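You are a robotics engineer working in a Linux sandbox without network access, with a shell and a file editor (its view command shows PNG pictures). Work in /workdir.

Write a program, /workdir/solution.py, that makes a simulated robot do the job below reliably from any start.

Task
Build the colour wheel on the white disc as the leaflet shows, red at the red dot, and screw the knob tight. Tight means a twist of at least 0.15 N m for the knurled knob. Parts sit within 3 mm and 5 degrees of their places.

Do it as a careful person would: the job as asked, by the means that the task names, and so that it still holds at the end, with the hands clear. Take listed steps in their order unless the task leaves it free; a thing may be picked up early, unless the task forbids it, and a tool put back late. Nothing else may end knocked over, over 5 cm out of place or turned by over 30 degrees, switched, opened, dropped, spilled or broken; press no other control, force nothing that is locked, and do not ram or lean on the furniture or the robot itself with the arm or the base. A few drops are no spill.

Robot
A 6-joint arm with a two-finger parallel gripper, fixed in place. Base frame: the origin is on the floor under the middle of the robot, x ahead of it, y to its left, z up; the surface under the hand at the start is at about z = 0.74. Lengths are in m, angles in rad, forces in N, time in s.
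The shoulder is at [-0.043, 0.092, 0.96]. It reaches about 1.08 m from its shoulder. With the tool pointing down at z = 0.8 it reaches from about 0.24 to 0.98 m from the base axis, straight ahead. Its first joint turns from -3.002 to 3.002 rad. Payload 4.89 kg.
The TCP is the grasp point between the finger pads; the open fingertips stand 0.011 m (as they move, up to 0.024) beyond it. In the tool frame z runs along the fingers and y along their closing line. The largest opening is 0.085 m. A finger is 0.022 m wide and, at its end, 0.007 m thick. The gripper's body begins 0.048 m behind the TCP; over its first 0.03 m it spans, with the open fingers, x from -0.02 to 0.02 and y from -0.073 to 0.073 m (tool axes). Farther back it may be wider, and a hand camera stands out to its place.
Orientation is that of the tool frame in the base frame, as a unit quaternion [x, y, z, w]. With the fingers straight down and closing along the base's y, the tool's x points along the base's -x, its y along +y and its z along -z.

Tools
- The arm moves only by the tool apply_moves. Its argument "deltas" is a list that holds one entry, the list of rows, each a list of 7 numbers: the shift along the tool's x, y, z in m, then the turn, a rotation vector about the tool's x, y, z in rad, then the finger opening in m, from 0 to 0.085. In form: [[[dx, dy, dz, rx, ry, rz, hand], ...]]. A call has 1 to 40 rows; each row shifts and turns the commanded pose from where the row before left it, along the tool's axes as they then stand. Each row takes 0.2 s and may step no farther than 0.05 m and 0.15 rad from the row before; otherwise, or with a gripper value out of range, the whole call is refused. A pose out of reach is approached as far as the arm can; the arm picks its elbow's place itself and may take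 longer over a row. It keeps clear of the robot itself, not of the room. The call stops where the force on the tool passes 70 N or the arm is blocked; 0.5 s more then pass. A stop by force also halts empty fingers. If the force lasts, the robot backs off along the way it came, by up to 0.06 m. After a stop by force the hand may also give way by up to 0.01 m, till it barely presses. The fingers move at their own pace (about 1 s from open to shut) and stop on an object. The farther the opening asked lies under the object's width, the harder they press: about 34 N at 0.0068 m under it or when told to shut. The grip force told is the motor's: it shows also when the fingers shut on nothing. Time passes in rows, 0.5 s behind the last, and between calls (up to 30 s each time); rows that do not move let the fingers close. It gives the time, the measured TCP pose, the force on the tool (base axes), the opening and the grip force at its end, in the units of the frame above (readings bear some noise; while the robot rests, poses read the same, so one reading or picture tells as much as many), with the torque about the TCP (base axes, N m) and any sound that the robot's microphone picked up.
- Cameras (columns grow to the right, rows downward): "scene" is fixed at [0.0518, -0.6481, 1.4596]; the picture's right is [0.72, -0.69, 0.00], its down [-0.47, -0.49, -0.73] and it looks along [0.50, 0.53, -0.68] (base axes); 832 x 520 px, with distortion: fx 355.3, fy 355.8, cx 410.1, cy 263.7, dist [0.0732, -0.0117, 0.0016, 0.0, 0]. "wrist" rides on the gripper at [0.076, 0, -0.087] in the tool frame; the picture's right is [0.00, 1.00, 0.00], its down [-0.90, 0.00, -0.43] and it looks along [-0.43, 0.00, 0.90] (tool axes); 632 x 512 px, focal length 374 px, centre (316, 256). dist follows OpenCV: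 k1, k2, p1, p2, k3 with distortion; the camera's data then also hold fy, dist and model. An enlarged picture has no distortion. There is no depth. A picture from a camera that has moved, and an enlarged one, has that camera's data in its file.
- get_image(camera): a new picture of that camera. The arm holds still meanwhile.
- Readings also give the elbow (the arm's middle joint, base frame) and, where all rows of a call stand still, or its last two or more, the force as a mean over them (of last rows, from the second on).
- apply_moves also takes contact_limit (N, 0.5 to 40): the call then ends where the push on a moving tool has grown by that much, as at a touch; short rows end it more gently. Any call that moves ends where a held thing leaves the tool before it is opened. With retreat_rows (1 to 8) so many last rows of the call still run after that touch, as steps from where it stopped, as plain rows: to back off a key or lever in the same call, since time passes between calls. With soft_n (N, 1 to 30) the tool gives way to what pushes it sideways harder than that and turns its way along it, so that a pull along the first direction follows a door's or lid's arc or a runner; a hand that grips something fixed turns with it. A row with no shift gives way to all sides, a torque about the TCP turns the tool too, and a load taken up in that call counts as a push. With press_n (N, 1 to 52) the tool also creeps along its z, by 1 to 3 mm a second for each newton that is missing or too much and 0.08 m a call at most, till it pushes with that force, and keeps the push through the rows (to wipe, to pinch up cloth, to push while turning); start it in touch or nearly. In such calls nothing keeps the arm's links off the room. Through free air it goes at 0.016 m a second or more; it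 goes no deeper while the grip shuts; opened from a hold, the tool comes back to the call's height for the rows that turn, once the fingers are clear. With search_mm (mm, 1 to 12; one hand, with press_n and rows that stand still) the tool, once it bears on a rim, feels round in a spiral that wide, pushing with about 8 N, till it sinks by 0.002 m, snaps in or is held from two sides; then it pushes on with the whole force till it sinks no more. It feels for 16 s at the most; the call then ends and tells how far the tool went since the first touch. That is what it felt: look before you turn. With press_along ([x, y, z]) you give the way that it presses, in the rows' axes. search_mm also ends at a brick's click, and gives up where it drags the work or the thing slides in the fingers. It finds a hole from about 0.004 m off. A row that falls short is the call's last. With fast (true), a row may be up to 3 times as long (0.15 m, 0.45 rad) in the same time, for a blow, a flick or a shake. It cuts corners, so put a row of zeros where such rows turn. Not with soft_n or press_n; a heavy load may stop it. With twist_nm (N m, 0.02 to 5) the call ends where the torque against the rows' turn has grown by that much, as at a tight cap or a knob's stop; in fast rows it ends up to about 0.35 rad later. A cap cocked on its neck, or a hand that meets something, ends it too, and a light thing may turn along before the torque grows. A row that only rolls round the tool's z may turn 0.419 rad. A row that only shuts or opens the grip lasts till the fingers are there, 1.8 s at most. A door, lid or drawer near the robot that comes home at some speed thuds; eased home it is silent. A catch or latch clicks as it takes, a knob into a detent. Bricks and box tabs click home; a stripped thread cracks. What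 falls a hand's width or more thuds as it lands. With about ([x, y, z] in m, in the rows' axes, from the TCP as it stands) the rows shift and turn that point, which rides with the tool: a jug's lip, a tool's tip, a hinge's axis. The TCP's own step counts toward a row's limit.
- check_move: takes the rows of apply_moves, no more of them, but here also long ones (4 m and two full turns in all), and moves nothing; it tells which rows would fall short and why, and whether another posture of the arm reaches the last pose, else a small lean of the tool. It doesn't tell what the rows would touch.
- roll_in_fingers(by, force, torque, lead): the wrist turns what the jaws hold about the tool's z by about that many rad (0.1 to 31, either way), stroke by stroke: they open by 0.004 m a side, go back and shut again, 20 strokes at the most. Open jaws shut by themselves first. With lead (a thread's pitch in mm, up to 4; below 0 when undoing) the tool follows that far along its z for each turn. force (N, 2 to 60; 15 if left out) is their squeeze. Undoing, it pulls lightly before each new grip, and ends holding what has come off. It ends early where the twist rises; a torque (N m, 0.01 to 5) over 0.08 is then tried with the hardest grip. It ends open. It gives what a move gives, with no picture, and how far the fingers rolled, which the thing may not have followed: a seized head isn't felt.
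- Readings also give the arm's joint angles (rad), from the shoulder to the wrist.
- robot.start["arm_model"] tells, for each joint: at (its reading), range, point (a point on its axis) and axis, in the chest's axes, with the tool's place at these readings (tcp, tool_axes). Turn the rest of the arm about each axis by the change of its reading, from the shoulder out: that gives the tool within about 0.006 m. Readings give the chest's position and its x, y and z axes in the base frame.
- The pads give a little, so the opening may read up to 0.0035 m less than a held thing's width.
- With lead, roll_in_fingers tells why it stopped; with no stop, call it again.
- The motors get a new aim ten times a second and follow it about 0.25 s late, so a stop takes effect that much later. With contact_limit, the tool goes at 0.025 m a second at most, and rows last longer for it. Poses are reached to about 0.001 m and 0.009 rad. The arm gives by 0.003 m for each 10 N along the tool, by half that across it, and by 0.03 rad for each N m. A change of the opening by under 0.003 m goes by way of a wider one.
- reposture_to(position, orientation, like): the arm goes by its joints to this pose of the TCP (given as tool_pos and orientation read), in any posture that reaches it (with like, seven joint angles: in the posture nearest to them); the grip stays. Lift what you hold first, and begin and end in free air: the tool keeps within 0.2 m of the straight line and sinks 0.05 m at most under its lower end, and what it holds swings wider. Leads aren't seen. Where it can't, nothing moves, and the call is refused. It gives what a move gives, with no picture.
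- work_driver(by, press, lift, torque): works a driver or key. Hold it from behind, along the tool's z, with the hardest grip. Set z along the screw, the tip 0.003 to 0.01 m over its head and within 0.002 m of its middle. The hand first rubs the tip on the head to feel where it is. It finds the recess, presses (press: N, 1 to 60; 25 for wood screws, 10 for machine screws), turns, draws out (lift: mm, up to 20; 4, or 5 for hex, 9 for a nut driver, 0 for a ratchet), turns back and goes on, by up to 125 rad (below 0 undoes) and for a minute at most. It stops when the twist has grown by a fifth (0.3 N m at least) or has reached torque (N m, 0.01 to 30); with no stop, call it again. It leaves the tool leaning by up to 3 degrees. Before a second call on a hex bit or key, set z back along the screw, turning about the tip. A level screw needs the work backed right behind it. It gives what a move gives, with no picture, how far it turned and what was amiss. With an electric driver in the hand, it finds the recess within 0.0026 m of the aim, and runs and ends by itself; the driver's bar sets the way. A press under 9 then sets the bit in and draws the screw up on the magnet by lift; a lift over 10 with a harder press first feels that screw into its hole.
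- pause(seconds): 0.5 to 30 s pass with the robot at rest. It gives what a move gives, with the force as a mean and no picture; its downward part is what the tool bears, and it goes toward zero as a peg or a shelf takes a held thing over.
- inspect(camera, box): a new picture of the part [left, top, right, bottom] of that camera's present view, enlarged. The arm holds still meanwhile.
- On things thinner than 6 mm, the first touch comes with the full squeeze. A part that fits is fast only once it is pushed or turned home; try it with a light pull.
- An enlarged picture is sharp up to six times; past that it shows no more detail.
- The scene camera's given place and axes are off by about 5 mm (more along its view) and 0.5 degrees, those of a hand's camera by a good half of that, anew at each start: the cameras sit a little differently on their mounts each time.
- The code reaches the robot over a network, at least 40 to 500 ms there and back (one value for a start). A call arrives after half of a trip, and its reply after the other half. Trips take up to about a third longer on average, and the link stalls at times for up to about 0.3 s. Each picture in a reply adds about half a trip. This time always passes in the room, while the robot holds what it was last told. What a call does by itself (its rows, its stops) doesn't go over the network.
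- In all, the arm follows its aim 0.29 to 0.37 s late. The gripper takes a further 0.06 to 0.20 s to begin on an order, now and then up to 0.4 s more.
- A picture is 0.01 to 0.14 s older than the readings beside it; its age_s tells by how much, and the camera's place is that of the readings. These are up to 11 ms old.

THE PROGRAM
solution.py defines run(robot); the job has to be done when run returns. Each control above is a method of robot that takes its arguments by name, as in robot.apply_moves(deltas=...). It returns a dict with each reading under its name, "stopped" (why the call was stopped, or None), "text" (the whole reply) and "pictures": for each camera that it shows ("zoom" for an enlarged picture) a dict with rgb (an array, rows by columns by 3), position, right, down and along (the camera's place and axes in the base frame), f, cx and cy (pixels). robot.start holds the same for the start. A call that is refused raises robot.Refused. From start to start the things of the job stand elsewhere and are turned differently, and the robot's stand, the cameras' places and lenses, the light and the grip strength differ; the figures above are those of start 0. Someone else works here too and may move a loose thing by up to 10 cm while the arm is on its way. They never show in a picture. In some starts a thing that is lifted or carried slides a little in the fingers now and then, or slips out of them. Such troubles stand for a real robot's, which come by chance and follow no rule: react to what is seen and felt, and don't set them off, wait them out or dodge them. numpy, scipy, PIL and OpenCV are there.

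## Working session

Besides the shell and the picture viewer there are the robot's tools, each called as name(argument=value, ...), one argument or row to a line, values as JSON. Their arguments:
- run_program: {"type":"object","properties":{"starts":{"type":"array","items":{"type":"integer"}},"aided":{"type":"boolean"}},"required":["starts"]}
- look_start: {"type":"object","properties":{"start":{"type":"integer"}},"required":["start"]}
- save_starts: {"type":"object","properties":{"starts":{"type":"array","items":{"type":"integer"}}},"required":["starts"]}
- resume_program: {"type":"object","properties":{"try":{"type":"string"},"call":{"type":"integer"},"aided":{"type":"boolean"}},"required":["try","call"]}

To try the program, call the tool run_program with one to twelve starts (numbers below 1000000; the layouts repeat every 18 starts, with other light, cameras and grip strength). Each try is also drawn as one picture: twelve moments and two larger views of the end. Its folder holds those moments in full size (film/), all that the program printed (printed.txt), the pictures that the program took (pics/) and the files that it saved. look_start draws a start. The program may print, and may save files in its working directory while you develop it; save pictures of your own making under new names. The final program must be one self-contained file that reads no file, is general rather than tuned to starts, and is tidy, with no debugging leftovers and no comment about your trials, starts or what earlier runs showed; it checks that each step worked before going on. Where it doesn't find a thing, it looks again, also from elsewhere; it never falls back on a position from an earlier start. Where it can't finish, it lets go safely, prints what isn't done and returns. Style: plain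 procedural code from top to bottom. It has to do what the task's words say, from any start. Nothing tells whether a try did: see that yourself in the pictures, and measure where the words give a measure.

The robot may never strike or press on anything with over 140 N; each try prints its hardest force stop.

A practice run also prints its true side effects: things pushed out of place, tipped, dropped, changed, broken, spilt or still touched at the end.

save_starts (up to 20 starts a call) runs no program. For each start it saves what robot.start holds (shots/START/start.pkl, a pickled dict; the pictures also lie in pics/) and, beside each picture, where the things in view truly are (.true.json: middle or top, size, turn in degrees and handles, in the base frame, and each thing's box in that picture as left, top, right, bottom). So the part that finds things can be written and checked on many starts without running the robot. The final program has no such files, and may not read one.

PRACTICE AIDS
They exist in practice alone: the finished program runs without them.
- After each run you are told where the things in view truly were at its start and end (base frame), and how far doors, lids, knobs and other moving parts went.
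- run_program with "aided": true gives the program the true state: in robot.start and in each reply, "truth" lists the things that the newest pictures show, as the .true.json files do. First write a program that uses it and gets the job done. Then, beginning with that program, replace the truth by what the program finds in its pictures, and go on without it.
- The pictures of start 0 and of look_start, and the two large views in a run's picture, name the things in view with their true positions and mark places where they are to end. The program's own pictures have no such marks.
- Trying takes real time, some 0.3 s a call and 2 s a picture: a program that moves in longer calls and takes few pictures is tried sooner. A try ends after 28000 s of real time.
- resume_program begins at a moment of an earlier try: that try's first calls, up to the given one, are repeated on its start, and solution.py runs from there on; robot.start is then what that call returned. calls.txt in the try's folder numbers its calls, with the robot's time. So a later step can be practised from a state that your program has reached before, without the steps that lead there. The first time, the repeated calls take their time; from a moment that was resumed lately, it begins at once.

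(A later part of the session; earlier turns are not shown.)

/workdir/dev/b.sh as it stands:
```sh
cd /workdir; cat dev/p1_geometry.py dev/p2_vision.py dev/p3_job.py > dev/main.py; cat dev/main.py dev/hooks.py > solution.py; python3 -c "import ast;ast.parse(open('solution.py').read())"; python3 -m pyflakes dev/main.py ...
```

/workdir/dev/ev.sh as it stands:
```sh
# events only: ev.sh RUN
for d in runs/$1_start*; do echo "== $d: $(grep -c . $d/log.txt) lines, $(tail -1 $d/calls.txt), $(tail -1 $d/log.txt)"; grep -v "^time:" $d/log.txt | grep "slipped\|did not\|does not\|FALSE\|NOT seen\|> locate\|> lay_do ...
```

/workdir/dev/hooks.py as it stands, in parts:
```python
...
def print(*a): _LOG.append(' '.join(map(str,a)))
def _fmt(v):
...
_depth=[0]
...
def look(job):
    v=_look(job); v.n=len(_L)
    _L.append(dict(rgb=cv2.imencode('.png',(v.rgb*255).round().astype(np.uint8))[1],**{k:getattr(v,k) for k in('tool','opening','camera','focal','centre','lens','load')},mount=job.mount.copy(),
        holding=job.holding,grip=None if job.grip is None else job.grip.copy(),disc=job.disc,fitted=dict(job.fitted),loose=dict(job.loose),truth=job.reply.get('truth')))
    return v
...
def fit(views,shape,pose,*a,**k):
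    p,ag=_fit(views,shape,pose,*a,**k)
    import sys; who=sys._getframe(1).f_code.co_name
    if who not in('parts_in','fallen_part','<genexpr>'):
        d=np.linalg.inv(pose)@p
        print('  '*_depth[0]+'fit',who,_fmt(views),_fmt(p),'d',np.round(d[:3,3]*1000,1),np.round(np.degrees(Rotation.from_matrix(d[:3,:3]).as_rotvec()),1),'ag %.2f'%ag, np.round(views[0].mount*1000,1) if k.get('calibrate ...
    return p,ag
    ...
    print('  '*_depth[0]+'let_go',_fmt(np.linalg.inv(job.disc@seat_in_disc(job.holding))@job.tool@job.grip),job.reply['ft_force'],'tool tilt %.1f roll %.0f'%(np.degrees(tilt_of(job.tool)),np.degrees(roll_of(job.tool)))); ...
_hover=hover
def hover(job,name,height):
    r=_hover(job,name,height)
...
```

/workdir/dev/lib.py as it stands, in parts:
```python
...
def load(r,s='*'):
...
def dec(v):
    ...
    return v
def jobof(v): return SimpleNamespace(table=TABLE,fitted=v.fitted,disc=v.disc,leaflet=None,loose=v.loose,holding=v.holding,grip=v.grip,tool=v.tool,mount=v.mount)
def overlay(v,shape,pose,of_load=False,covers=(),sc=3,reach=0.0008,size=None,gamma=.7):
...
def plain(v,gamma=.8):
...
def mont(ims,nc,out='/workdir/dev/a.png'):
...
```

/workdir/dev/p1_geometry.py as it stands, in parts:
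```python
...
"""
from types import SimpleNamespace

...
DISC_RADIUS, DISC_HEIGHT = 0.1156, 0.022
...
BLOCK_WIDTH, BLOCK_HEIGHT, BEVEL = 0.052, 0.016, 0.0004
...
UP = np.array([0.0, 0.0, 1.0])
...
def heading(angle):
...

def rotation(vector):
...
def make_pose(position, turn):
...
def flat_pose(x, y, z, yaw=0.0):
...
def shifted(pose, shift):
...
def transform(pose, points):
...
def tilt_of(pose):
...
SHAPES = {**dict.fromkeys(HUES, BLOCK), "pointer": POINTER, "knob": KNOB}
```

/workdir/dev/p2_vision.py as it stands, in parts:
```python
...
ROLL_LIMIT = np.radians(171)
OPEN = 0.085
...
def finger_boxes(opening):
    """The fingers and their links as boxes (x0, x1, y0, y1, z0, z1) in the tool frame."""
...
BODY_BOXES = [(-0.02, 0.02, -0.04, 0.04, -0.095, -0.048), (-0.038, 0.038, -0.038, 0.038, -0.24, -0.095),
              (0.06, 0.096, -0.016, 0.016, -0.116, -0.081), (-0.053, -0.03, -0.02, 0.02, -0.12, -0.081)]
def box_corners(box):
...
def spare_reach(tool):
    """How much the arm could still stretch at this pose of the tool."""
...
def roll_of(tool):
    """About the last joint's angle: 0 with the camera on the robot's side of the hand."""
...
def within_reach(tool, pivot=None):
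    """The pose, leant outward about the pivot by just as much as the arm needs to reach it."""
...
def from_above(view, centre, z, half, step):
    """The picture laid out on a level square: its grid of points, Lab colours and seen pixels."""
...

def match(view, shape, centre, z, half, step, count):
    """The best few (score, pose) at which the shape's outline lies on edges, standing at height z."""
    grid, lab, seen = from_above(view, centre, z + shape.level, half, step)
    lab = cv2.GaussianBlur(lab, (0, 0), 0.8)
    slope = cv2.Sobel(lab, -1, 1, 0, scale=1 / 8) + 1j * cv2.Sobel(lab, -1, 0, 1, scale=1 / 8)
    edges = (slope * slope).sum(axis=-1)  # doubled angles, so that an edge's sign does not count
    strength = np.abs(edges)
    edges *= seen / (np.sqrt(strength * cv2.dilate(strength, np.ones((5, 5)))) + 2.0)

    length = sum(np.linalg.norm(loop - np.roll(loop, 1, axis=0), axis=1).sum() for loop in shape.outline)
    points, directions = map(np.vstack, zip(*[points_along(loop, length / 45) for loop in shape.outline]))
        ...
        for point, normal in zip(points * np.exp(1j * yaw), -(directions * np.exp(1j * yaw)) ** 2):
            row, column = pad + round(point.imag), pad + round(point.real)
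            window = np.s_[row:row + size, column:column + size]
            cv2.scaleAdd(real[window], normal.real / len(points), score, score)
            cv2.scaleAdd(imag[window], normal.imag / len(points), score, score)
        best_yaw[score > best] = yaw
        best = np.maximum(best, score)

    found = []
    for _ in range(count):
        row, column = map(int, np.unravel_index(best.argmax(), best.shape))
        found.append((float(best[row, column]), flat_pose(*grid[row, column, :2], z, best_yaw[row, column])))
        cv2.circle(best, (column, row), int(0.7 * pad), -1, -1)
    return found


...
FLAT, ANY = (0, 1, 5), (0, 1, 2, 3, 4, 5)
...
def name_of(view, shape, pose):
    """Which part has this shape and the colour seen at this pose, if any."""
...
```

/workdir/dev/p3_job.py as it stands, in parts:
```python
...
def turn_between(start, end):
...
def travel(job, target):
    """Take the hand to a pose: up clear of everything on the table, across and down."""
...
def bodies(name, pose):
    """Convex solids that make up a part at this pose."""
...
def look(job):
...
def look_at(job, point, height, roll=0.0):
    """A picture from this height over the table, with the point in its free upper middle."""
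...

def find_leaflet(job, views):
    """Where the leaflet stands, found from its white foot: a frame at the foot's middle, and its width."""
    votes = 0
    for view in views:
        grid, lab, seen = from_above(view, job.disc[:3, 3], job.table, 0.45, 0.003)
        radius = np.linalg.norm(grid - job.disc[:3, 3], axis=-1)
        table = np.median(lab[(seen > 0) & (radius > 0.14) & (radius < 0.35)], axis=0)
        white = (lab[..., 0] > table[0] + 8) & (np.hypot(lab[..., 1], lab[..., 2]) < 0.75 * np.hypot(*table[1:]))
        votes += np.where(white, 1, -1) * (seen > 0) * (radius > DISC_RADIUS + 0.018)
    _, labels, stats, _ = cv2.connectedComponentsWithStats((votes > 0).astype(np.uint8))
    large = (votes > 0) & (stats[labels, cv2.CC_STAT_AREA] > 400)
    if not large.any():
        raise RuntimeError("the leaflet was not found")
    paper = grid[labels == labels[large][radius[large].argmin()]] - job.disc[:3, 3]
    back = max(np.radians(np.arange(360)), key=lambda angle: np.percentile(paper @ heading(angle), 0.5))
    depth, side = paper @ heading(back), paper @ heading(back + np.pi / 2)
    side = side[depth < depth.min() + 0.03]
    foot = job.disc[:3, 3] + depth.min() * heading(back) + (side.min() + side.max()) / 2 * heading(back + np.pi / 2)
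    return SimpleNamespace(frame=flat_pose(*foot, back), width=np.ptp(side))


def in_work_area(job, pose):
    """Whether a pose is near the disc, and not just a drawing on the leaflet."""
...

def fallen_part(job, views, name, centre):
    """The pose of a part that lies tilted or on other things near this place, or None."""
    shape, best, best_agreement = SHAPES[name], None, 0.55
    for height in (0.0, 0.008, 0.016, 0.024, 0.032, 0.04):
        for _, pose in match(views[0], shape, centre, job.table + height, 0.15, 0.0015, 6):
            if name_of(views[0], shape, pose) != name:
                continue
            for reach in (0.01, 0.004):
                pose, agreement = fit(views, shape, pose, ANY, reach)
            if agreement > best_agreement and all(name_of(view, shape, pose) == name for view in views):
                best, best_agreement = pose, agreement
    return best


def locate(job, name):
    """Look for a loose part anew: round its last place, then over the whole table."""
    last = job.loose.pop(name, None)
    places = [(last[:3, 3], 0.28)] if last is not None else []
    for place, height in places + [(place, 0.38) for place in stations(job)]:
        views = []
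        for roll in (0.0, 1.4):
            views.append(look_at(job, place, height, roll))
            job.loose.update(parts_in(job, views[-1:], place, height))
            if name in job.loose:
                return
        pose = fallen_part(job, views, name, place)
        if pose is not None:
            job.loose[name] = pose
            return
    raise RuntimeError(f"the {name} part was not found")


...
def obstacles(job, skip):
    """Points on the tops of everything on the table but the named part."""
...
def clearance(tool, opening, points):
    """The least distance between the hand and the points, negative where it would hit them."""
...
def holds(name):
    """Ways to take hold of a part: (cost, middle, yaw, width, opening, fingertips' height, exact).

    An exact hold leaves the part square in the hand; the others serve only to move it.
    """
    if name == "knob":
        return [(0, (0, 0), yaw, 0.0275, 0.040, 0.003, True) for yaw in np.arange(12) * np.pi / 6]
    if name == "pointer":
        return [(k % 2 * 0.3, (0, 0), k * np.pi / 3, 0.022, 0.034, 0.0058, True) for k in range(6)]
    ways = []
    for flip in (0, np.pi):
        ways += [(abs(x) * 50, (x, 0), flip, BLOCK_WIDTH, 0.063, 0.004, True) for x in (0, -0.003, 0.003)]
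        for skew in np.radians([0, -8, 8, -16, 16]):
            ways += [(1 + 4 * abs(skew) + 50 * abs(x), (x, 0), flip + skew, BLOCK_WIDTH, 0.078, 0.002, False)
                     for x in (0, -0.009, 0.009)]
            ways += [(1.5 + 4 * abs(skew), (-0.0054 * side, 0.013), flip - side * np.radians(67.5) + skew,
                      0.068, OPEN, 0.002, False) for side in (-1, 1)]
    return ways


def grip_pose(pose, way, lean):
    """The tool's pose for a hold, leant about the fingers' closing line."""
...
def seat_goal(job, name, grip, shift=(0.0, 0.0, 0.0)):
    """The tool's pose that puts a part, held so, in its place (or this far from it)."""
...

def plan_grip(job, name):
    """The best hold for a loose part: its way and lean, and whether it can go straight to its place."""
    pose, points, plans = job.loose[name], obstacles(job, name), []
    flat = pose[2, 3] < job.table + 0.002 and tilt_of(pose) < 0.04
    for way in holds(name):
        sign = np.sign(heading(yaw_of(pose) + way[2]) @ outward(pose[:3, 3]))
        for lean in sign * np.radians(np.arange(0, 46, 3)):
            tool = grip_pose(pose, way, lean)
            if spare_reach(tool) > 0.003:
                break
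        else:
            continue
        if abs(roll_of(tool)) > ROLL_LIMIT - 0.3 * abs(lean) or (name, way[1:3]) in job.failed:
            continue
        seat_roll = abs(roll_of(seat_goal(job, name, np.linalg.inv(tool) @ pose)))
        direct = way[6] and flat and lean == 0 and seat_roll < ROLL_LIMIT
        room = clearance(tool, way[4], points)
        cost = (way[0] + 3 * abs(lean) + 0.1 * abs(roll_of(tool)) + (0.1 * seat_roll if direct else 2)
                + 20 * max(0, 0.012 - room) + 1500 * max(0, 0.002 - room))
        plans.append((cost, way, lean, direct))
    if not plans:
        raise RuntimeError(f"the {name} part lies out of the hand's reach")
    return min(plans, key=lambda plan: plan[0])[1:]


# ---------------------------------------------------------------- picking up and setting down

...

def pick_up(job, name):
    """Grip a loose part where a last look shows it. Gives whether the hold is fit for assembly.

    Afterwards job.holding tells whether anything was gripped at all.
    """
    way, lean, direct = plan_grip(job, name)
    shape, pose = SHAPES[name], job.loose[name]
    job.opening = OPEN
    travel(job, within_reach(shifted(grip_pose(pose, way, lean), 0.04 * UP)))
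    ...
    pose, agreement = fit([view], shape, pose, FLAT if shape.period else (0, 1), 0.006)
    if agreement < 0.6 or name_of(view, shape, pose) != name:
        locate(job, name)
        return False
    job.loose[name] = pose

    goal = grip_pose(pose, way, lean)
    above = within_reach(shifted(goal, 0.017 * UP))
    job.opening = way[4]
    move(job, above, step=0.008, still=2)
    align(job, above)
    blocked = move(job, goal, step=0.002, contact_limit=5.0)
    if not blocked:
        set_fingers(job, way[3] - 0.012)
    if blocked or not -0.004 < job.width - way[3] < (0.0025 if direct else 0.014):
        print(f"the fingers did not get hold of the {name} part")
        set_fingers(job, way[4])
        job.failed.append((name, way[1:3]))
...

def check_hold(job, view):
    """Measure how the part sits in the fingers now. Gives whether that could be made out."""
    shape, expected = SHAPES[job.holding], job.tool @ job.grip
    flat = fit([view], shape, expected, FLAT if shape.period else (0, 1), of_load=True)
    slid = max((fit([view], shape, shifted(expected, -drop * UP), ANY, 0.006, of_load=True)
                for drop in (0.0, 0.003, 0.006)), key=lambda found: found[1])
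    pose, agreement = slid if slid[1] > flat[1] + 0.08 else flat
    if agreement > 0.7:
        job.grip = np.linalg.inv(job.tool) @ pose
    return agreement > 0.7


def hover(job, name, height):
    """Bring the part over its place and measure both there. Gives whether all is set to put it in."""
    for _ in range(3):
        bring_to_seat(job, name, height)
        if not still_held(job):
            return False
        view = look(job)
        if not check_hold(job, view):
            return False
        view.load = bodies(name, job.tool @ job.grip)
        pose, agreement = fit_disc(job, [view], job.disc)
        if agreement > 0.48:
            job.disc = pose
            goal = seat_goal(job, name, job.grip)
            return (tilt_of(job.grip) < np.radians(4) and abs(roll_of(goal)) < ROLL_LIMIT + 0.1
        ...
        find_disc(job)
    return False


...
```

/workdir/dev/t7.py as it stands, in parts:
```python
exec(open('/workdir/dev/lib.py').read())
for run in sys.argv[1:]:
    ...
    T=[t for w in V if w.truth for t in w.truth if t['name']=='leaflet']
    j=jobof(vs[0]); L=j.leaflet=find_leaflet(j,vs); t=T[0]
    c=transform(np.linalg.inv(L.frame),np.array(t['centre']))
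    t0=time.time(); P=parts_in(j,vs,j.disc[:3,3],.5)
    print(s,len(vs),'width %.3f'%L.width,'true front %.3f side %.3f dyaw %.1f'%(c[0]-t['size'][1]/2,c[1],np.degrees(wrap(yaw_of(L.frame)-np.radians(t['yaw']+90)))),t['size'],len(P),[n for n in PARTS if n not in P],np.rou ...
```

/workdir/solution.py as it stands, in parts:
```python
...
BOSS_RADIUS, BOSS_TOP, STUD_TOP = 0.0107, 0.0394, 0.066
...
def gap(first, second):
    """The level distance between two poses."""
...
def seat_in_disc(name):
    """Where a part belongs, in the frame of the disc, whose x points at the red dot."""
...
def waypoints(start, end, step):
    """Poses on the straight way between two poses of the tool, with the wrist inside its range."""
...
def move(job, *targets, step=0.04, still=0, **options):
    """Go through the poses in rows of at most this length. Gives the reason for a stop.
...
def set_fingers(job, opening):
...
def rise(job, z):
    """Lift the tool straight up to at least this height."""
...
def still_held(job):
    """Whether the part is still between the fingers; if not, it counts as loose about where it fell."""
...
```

View /workdir/dev/a.png

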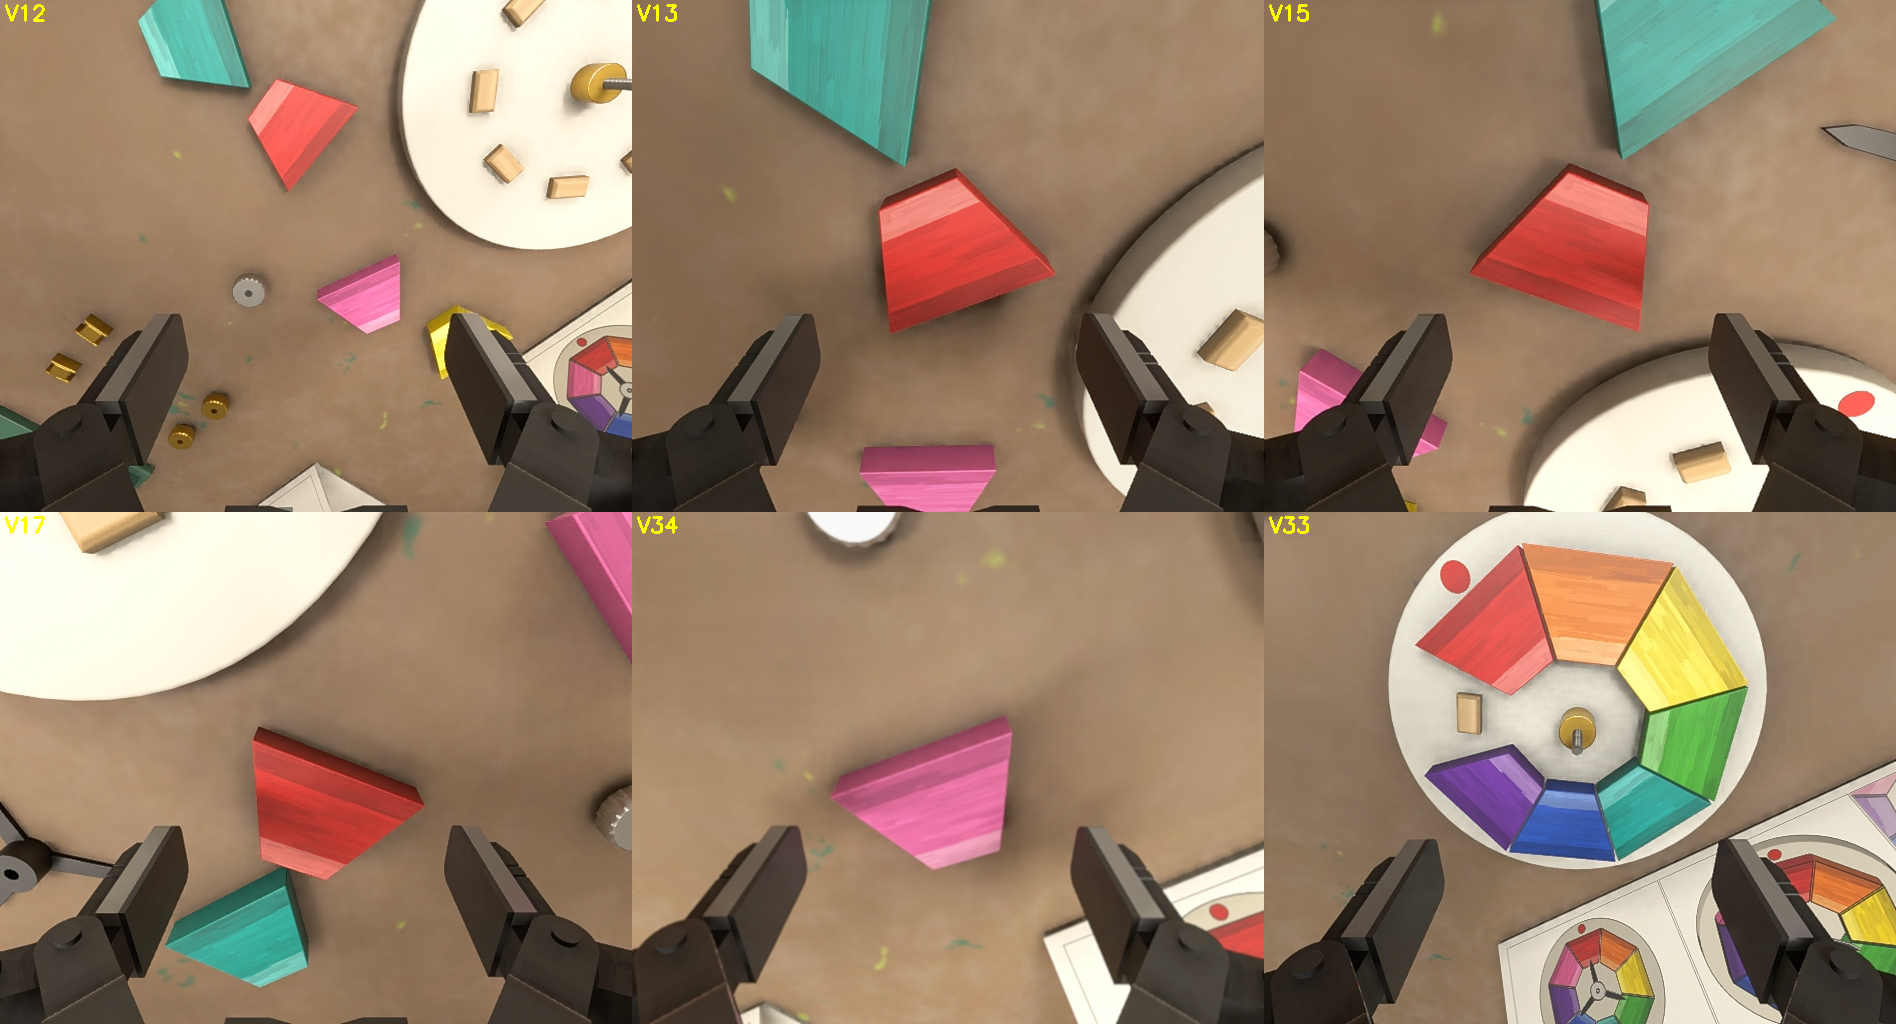

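```bash
cd /workdir && python3 - <<'EOF'
s=open('dev/p3_job.py').read()
s=s.replace("(-0.0054 * side, 0.013)","(0.0054 * side, 0.013)")
a=s.index('def find_leaflet(job'); b=s.index("    _, labels, stats, _ = cv2.connected")
s=s[:a]+'''def find_leaflet(job, views):
    """Where the leaflet stands, found from its white foot: a frame at the foot's middle, and its width."""
    grids, labs, seen = map(np.array, zip(*[from_above(view, job.disc[:3, 3], job.table, 0.45, 0.003)
                                            for view in views]))
    grid, radius = grids[0], np.linalg.norm(grids[0] - job.disc[:3, 3], axis=-1)
    white, table = (np.median(labs[(seen > 0) & where], axis=0)
                    for where in (radius < 0.1, (radius > 0.14) & (radius < 0.35)))
    whiter = np.linalg.norm((labs - white) * [0.5, 1, 1], axis=-1) < np.linalg.norm((labs - table) * [0.5, 1, 1], axis=-1)
    votes = (np.where(whiter, 1, -1) * seen).sum(axis=0) * (radius > DISC_RADIUS + 0.02)
'''+s[b:]
a=s.index('def fallen_part(job'); b=s.index("def locate(job")
s=s[:a]+'''def sloping_matches(view, shape, point):
    """The best (score, pose) of the shape near this point on each of a number of sloping planes."""
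    found = []
    for tilt, count in ((0, 1), (17, 6), (34, 10), (51, 12)):
        for angle in np.arange(count) * 2 * np.pi / count:
            plane = make_pose(point, rotation(np.radians(tilt) * heading(angle)))
            back = np.linalg.inv(plane)
            turned = SimpleNamespace(**{**vars(view), "camera": back @ view.camera, "tool": back @ view.tool})
            score, pose = match(turned, shape, (0, 0), -shape.level, 0.065, 0.0015, 1, within=0.02)[0]
            found.append((score, plane @ pose))
    return found


def fallen_part(job, views, name, centre):
    """The pose of a part that lies tilted or on other things near this place, or None."""
    shape, rough = SHAPES[name], []
    for view in views:
        for height in (0.005, 0.02, 0.035):
            rough += [(score, pose, view) for score, pose in match(view, shape, centre, job.table + height, 0.16, 0.0015, 12)
                      if in_work_area(job, pose) and all(name_of(other, shape, pose) == name for other in views)]
    guesses = []
    for _, pose, view in sorted(rough, key=lambda found: -found[0])[:5]:
        sloping = sloping_matches(view, shape, transform(pose, shape.level * UP))
        guesses += [pose for _, pose in sorted(sloping, key=lambda found: -found[0])[:4]]
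    best, best_agreement = None, 0.6
    for pose in guesses:
        for reach in (0.008, 0.004):
            pose, agreement = fit(views, shape, pose, ANY, reach)
        lowest = np.vstack(bodies(name, pose))[:, 2].min() - job.table
        if (agreement > best_agreement and -0.003 < lowest < 0.06
                and all(name_of(view, shape, pose) == name for view in views)):
            best, best_agreement = pose, agreement
    return best


'''+s[b:]
s=s.replace('''        for roll in (0.0, 1.4):
            views.append(look_at(job, place, height, roll))''','''        for roll in (0.0, 1.6, -1.6):
            views.append(look_at(job, place, height, roll))''')

# holds / plan
s=s.replace('''        for skew in np.radians([0, -8, 8, -16, 16]):
            ways += [(1 + 4 * abs(skew) + 50 * abs(x), (x, 0), flip + skew, BLOCK_WIDTH, 0.078, 0.002, False)
                     for x in (0, -0.009, 0.009)]
            ways += [(1.5 + 4 * abs(skew), (0.0054 * side, 0.013), flip - side * np.radians(67.5) + skew,
                      0.068, OPEN, 0.002, False) for side in (-1, 1)]
''','''        for skew, low in product(np.radians([0, -8, 8, -16, 16]), (0.002, 0.007)):
            cost = 1 + 4 * abs(skew) + 100 * low
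            ways += [(cost + 50 * abs(x), (x, 0), flip + skew, BLOCK_WIDTH, 0.063 + 0.05 * abs(skew), low, False)
                     for x in (0, -0.009, 0.009)]
            ways += [(cost + 0.5, (0.0054 * side, 0.013), flip - side * np.radians(67.5) + skew,
                      0.069, OPEN, low, False) for side in (-1, 1)]
''')
a=s.index('def plan_grip(job'); b=s.index("# ---------------------------------------------------------------- picking up")
s=s[:a]+'''def plan_grip(job, name):
    """The best hold for a loose part: its way and lean, and whether it can go straight to its place."""
    pose, points, plans = job.loose[name], obstacles(job, name), []
    flat = pose[2, 3] < job.table + 0.002 and tilt_of(pose) < 0.04
    for way in holds(name):
        leans = [lean for lean in np.radians(np.arange(-45, 46, 3)) if spare_reach(grip_pose(pose, way, lean)) > 0.003]
        if not leans or (name, way[1:3]) in job.failed:
            continue
        lean = min(leans, key=lambda lean: tilt_of(grip_pose(pose, way, lean)) + 0.5 * abs(lean))
        tool = grip_pose(pose, way, lean)
        if abs(roll_of(tool)) > ROLL_LIMIT - 0.3 * tilt_of(tool):
            continue
        seat_roll = abs(roll_of(seat_goal(job, name, np.linalg.inv(tool) @ pose)))
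        direct = way[6] and flat and lean == 0 and seat_roll < ROLL_LIMIT
        hand = np.vstack([transform(tool, box_corners(box)) for box in finger_boxes(way[3]) + BODY_BOXES])
        room = min(clearance(tool, way[4], points), 10 * (hand[:, 2].min() - job.table))
        cost = (way[0] + 3 * tilt_of(tool) + 0.1 * abs(roll_of(tool)) + (0.1 * seat_roll if direct else 2)
                + 20 * max(0, 0.012 - room) + 1500 * max(0, 0.002 - room))
        plans.append((cost, way, lean, direct))
    if not plans:
        raise RuntimeError(f"the {name} part lies out of the hand's reach")
    return min(plans, key=lambda plan: plan[0])[1:]


'''+s[b:]
a=s.index('def pick_up(job'); b=s.index("    job.opening = way[4]\n")
s=s[:a]+'''def measure(view, name, expected, of_load=False):
    """A part's pose near the expected one, tilted or sunk only where that plainly fits better."""
    shape = SHAPES[name]
    flat = fit([view], shape, expected, FLAT if shape.period else (0, 1), 0.005, of_load)
    free = max((fit([view], shape, shifted(expected, -drop * UP), ANY, 0.006, of_load)
                for drop in (0.0, 0.003, 0.006)), key=lambda found: found[1])
    return free if free[1] > flat[1] + 0.08 else flat


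def pick_up(job, name):
    """Grip a loose part where a last look shows it. Gives whether the hold is fit for assembly.

    Afterwards job.holding tells whether anything was gripped at all.
    """
    way, lean, direct = plan_grip(job, name)
    planned = job.loose[name]
    job.opening = OPEN
    travel(job, within_reach(shifted(grip_pose(planned, way, lean), 0.04 * planned[:3, 2])))
    view = look(job)
    pose, agreement = measure(view, name, planned)
    if agreement < 0.6 or name_of(view, SHAPES[name], pose) != name:
        locate(job, name)
        return False
    job.loose[name] = pose
    if abs(pose[2, 3] - planned[2, 3]) > 0.004 or np.linalg.norm(turn_between(planned, pose)) > 0.1:
        return False

    goal = grip_pose(pose, way, lean)
    above = within_reach(shifted(goal, 0.017 * pose[:3, 2]))
'''+s[b:]
a=s.index('def check_hold(job'); b=s.index("def hover(job")
s=s[:a]+s[b:]
s=s.replace('''        if not check_hold(job, view):
            return False
        view.load = bodies(name, job.tool @ job.grip)
''','''        pose, agreement = measure(view, name, job.tool @ job.grip, of_load=True)
        if agreement < 0.65:
            return False
        job.grip, view.load = np.linalg.inv(job.tool) @ pose, bodies(name, pose)
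''')
open('dev/p3_job.py','w').write(s)
g=open('dev/p1_geometry.py').read()
g=g.replace("from types import SimpleNamespace","from itertools import product\nfrom types import SimpleNamespace")
open('dev/p1_geometry.py','w').write(g)
v=open('dev/p2_vision.py').read()
v=v.replace('''def match(view, shape, centre, z, half, step, count):
    """The best few (score, pose) at which the shape's outline lies on edges, standing at height z."""
''','''def match(view, shape, centre, z, half, step, count, within=np.inf):
    """The best few (score, pose) at which the shape's outline lies on edges, standing at height z."""
''').replace('''    found = []
    for _ in range(count):
''','''    best[np.linalg.norm(grid[..., :2] - centre[:2], axis=-1) > within] = -1
    found = []
    for _ in range(count):
''')
open('dev/p2_vision.py','w').write(v)
h=open('dev/hooks.py').read()
h=h.replace("if who not in('parts_in','fallen_part','<genexpr>'):","if who not in('parts_in','fallen_part','<genexpr>','measure'):")
h=h.replace('''_hover=hover
''','''_measure=measure
def measure(view,name,pose,of_load=False):
    p,ag=_measure(view,name,pose,of_load); d=np.linalg.inv(pose)@p
    print('  '*_depth[0]+'measure',name,_fmt(view),_fmt(p),'d',np.round(d[:3,3]*1000,1),np.round(np.degrees(Rotation.from_matrix(d[:3,:3]).as_rotvec()),1),'ag %.2f'%ag)
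    return p,ag
_hover=hover
''')
h=h.replace("loose=dict(job.loose),","loose=dict(job.loose),leaflet=job.leaflet,")
open('dev/hooks.py','w').write(h)
l=open('dev/lib.py').read()
l=l.replace("leaflet=None,loose","leaflet=getattr(v,'leaflet',None) or SimpleNamespace(frame=flat_pose(5,5,0),width=.4),failed=[],loose")
open('dev/lib.py','w').write(l)
EOF
sh dev/b.sh; sed -i 's/t0=time.time(); P=parts_in(j,vs,j.disc\[:3,3\],.5)/t0=time.time(); P=dict.fromkeys(PARTS,np.eye(4))/; s/L=j.leaflet=find_leaflet(j,vs); t=T\[0\]/L=j.leaflet=find_leaflet(j,vs); t=T[0] if T else dict(centre=[0,0,0],size=[0,0,0],yaw=0)/' dev/t7.py; python3 dev/t7.py 17 18 | cut -c1-70; python3 - <<'EOF'
exec(open('/workdir/dev/lib.py').read())
V=load(18,11)
vs=[dec(V[i]) for i in (32,33)]
j=jobof(vs[0]); t=time.time()
P=fallen_part(j,vs,'purple',np.array([.69,-.247,.8])); print(P[:3,3],np.degrees(tilt_of(P)),time.time()-t)
j.loose['purple']=P; t=time.time(); print(plan_grip(j,'purple'),time.time()-t)
EOF
```

```text
3 5 width 0.424 true front -0.002 side 0.005 dyaw -1.0 [0.42, 0.193, 0
4 4 width 0.437 true front -0.003 side 0.009 dyaw 0.0 [0.42, 0.193, 0.
5 5 width 0.437 true front -0.005 side 0.010 dyaw 0.0 [0.42, 0.193, 0.
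6 2 width 0.314 true front -0.006 side 0.069 dyaw 0.0 [0.42, 0.193, 0.
7 4 width 0.435 true front -0.007 side 0.009 dyaw 0.0 [0.42, 0.193, 0.
8 5 width 0.438 true front -0.005 side 0.012 dyaw 0.0 [0.42, 0.193, 0.
10 6 width 0.420 true front -0.001 side 0.003 dyaw -1.0 [0.42, 0.193, 
11 6 width 0.420 true front -0.006 side 0.003 dyaw 0.0 [0.42, 0.193, 0
12 6 width 0.435 true front -0.004 side 0.010 dyaw 0.0 [0.42, 0.193, 0
13 6 width 0.423 true front -0.008 side 0.002 dyaw 0.0 [0.42, 0.193, 0
14 6 width 0.423 true front -0.008 side 0.002 dyaw 0.0 [0.42, 0.193, 0
15 6 width 0.422 true front -0.005 side 0.003 dyaw -1.0 [0.42, 0.193, 
16 6 width 0.437 true front -0.006 side 0.008 dyaw 0.0 [0.42, 0.193, 0
17 6 width 0.420 true front -0.003 side 0.003 dyaw -1.0 [0.42, 0.193, 
9 6 width 0.426 true front -0.005 side 0.004 dyaw -1.0 [0.42, 0.193, 0
[ 0.69495062 -0.25953256  0.76800002] 15.72724170344109 14.637494325637817
((0.15, (-0.003, 0), 3.141592653589793, 0.052, 0.063, 0.004, True), np.float64(0.0), np.False_) 1.0743863582611084
```

```bash
cd /workdir && cat > dev/drop.py <<'EOF'

# ======== development: drop each part once over the disc
_dropped={}
_rng=np.random.default_rng()
_bts=bring_to_seat
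def bring_to_seat(job,name,height):
    if _dropped.get(name,0)>=_N.get(name,_N['*']): return _bts(job,name,height)
    _dropped[name]=_dropped.get(name,0)+1
    high=seat_goal(job,name,job.grip,(STUD_TOP+0.012-seat_in_disc(name)[2,3])*UP)
    rise(job,high[2,3])
    if not still_held(job): return
    W=waypoints(job.aim,high,.03)
    i=_rng.choice([k for k,w in enumerate(W) if gap(w,job.disc)<.135])
    real=job.robot
    class Fake:
        def apply_moves(self,deltas,**k):
            rows=[list(r) for r in deltas[0]][:i+4]
            for r in rows[i+1:]: r[6]=job.held_width+.02
            return real.apply_moves(deltas=[rows],**k)
    job.robot=Fake(); move(job,high,step=.03,still=3); job.robot=real
    set_fingers(job,job.opening); set_fingers(job,job.opening)
    r=real.get_image(camera='scene')
    v=look_at(job,job.tool[:3,3],.3); r=real.get_image(camera='wrist')
    for t in r.get('truth',[]):
        if name in t['name'].split(): print('DROP',name,'r=%.0f'%(1000*np.hypot(*(np.array(t['centre'][:2])-job.disc[:2,3]))),t['centre'],'tilt',t['tilt'],t['foot_top_z']); job.grip=np.linalg.inv(job.tool)@flat_pose(*t['centre'])@flat_pose(*_rng.normal(0,.02,2),0)
    job.opening=0.0
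    job.width=0.0
EOF
sh dev/b.sh; cat dev/drop.py >> solution.py; echo "_N={'*':1,'pointer':2,'knob':2}" >> solution.py; sed -i 's/\\|wheel is/\\|wheel is\\|DROP/' dev/ev.sh
```

```text
(no output)
```

run_program(
  starts=[0,11,12],
  aided=true,
)

```text
start 0: the program ran to its end; ended at 1296 s after 562 calls; force stops 0; side effects: none; picture: runs/019_start0/film.png
truly, at the start (base frame, m): wheel disc middle [0.7, 0.375, 0.773], turned -45.0 degrees; red colour block middle [0.504, 0.168, 0.748], turned 89.0 degrees; orange colour block middle [0.457, 0.469, 0.748], turned -99.0 degrees; yellow colour block middle [0.896, 0.26, 0.748], turned -172.0 degrees; green colour block middle [0.375, 0.538, 0.748], turned 73.0 degrees; teal colour block middle [0.737, 0.152, 0.748], turned 7.0 degrees; blue colour block middle [0.568, 0.614, 0.748], turned -138.0 degrees; purple colour block middle [0.61, 0.516, 0.748], turned -124.0 degrees; pink colour block middle [0.843, 0.087, 0.748], turned -59.0 degrees; three-armed pointer middle [0.455, 0.277, 0.747], turned 49.0 degrees; knurled knob middle [0.618, 0.239, 0.748], turned 113.0 degrees
truly, at the end (base frame, m): wheel disc middle [0.7, 0.375, 0.773], turned -45.0 degrees; red colour block middle [0.573, 0.167, 0.748], turned -16.0 degrees; orange colour block middle [0.457, 0.469, 0.748], turned -99.0 degrees; yellow colour block middle [0.896, 0.26, 0.748], turned -172.0 degrees; green colour block middle [0.375, 0.538, 0.748], turned 73.0 degrees; teal colour block middle [0.737, 0.152, 0.748], turned 7.0 degrees; blue colour block middle [0.568, 0.614, 0.748], turned -138.0 degrees; purple colour block middle [0.61, 0.516, 0.748], turned -124.0 degrees; pink colour block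 middle [0.843, 0.087, 0.748], turned -59.0 degrees; three-armed pointer middle [0.455, 0.277, 0.747], turned 49.0 degrees; knurled knob middle [0.618, 0.239, 0.748], turned 113.0 degrees; brass spacer middle [0.894, -0.017, 0.746], turned -50.0 degrees; pressure block middle [0.94, 0.029, 0.747], turned -41.0 degrees
['stopped: the red part could not be put in its place; not done: red, orange, yellow, green, teal, blue, purple, pink, pointer, knob']

start 11: the program ran to its end; ended at 1833 s after 720 calls; force stops 0; side effects: none; picture: runs/019_start11/film.png
truly, at the start (base frame, m): wheel disc middle [0.691, -0.183, 0.773], turned -91.0 degrees; red colour block middle [0.597, -0.364, 0.748], turned -97.0 degrees; orange colour block middle [0.767, -0.001, 0.748], turned -127.0 degrees; yellow colour block middle [0.592, -0.515, 0.748], turned -32.0 degrees; green colour block middle [0.488, 0.028, 0.748], turned -123.0 degrees; teal colour block middle [0.416, -0.166, 0.748], turned 83.0 degrees; blue colour block middle [0.727, 0.125, 0.748], turned -29.0 degrees; purple colour block middle [0.606, -0.001, 0.748], turned -73.0 degrees; pink colour block middle [0.69, -0.413, 0.748], turned -78.0 degrees; three-armed pointer middle [0.505, -0.205, 0.747], turned 90.0 degrees; knurled knob middle [0.468, -0.358, 0.748], turned -176.0 degrees
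truly, at the end (base frame, m): wheel disc middle [0.68, -0.161, 0.773], turned -81.0 degrees; red colour block middle [0.615, -0.172, 0.77], turned 99.0 degrees; orange colour block middle [0.627, -0.122, 0.77], turned 54.0 degrees; yellow colour block middle [0.67, -0.096, 0.77], turned 9.0 degrees; green colour block middle [0.718, 0.025, 0.748], turned -163.0 degrees; teal colour block middle [0.416, -0.166, 0.748], turned 83.0 degrees; blue colour block middle [0.727, 0.125, 0.748], turned -29.0 degrees; purple colour block middle [0.606, -0.001, 0.748], turned -72.0 degrees; pink colour block middle [0.69, -0.413, 0.748], turned -78.0 degrees; three-armed pointer middle [0.505, -0.205, 0.747], turned 90.0 degrees; knurled knob middle [0.468, -0.358, 0.748], turned -176.0 degrees; leaflet middle [0.929, -0.18, 0.873], turned -90.0 degrees
['stopped: the green part could not be put in its place; not done: green, teal, blue, purple, pink, pointer, knob']

start 12: the program ran to its end; ended at 1980 s after 846 calls; force stops 0; side effects: none; picture: runs/019_start12/film.png
truly, at the start (base frame, m): wheel disc middle [0.347, 0.719, 0.773], turned 4.0 degrees; red colour block middle [0.522, 0.543, 0.748], turned 72.0 degrees; orange colour block middle [0.151, 0.667, 0.748], turned -15.0 degrees; yellow colour block middle [0.638, 0.852, 0.748], turned 40.0 degrees; green colour block middle [0.127, 0.475, 0.748], turned 32.0 degrees; teal colour block middle [0.388, 0.465, 0.748], turned 81.0 degrees; blue colour block middle [0.062, 0.878, 0.748], turned -80.0 degrees; purple colour block middle [0.017, 0.616, 0.748], turned 92.0 degrees; pink colour block middle [0.568, 0.756, 0.748], turned 171.0 degrees; three-armed pointer middle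 [0.266, 0.495, 0.747], turned -80.0 degrees; knurled knob middle [0.589, 0.554, 0.748], turned -5.0 degrees
truly, at the end (base frame, m): wheel disc middle [0.321, 0.723, 0.773], turned 15.0 degrees; orange colour block middle [0.288, 0.666, 0.77], turned 150.0 degrees; yellow colour block middle [0.257, 0.706, 0.77], turned 105.0 degrees; green colour block middle [0.263, 0.756, 0.77], turned 61.0 degrees; teal colour block middle [0.137, 0.783, 0.748], turned -112.0 degrees; blue colour block middle [0.062, 0.878, 0.748], turned -80.0 degrees; purple colour block middle [0.017, 0.616, 0.748], turned 92.0 degrees; pink colour block middle [0.568, 0.756, 0.748], turned 171.0 degrees; three-armed pointer middle [0.266, 0.495, 0.747], turned -80.0 degrees; leaflet middle [0.345, 0.965, 0.873], turned -1.0 degrees
['stopped: the teal part could not be put in its place; not done: teal, blue, purple, pink, pointer, knob']
```

```bash
cd /workdir; for s in 0 11 12; do grep -h "DROP\|fallen_part" runs/019_start$s/log.txt | sed 's/^ *//' | cut -c1-110; echo; done; python3 - <<'EOF'
exec(open('/workdir/dev/lib.py').read())
import re
ims=[]
for s in (0,11,12):
    V=load(19,s)
    for a,b in zip(V,V[1:]):
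        if abs(b.camera[2,3]-1.04)<.006 and b.holding:
            ims.append(cv2.resize(plain(b)[30:430,100:530],None,fx=.8,fy=.8))
    ims.append(cv2.resize(plain([v for v in V if not v.holding and v.camera[2,3]<.9][-1])[30:430,100:530],None,fx=.8,fy=.8))
mont(ims,5)
EOF
```

```text
DROP red r=185 [0.559, 0.254, 0.748] tilt 180 [0.74, 0.756]

DROP red r=92 [0.602, -0.204, 0.774] tilt 11 [0.758, 0.791]
fallen_part (red) = <603.3 -204.0 767.1 y55.6 t11.1>
DROP orange r=108 [0.671, -0.077, 0.77] tilt 0 [0.762, 0.778]
fallen_part (orange) = <671.5 -76.5 762.4 y107.4 t1.1>
DROP yellow r=60 [0.658, -0.232, 0.777] tilt 16 [0.757, 0.796]
fallen_part (yellow) = <655.8 -231.5 769.0 y1.0 t16.1>
DROP green r=215 [0.651, 0.029, 0.756] tilt 161 [0.74, 0.772]
fallen_part (green) = <648.6 28.4 749.4 y-83.6 t19.3>

DROP red r=86 [0.365, 0.636, 0.775] tilt 12 [0.761, 0.79]
fallen_part (red) = <365.5 637.9 767.8 y173.1 t10.9>
DROP orange r=102 [0.258, 0.67, 0.77] tilt 0 [0.762, 0.778]
fallen_part (orange) = <257.9 670.4 762.7 y90.1 t0.6>
fallen_part (yellow) = None
DROP yellow r=67 [0.404, 0.685, 0.776] tilt 16 [0.756, 0.796]
fallen_part (yellow) = <402.5 683.1 768.9 y76.8 t16.3>
DROP green r=84 [0.285, 0.776, 0.776] tilt 13 [0.762, 0.789]
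fallen_part (green) = <286.5 774.7 768.5 y55.4 t14.4>
DROP teal r=128 [0.356, 0.847, 0.762] tilt 148 [0.74, 0.784]
fallen_part (teal) = <356.2 842.8 755.9 y177.6 t33.8>
```

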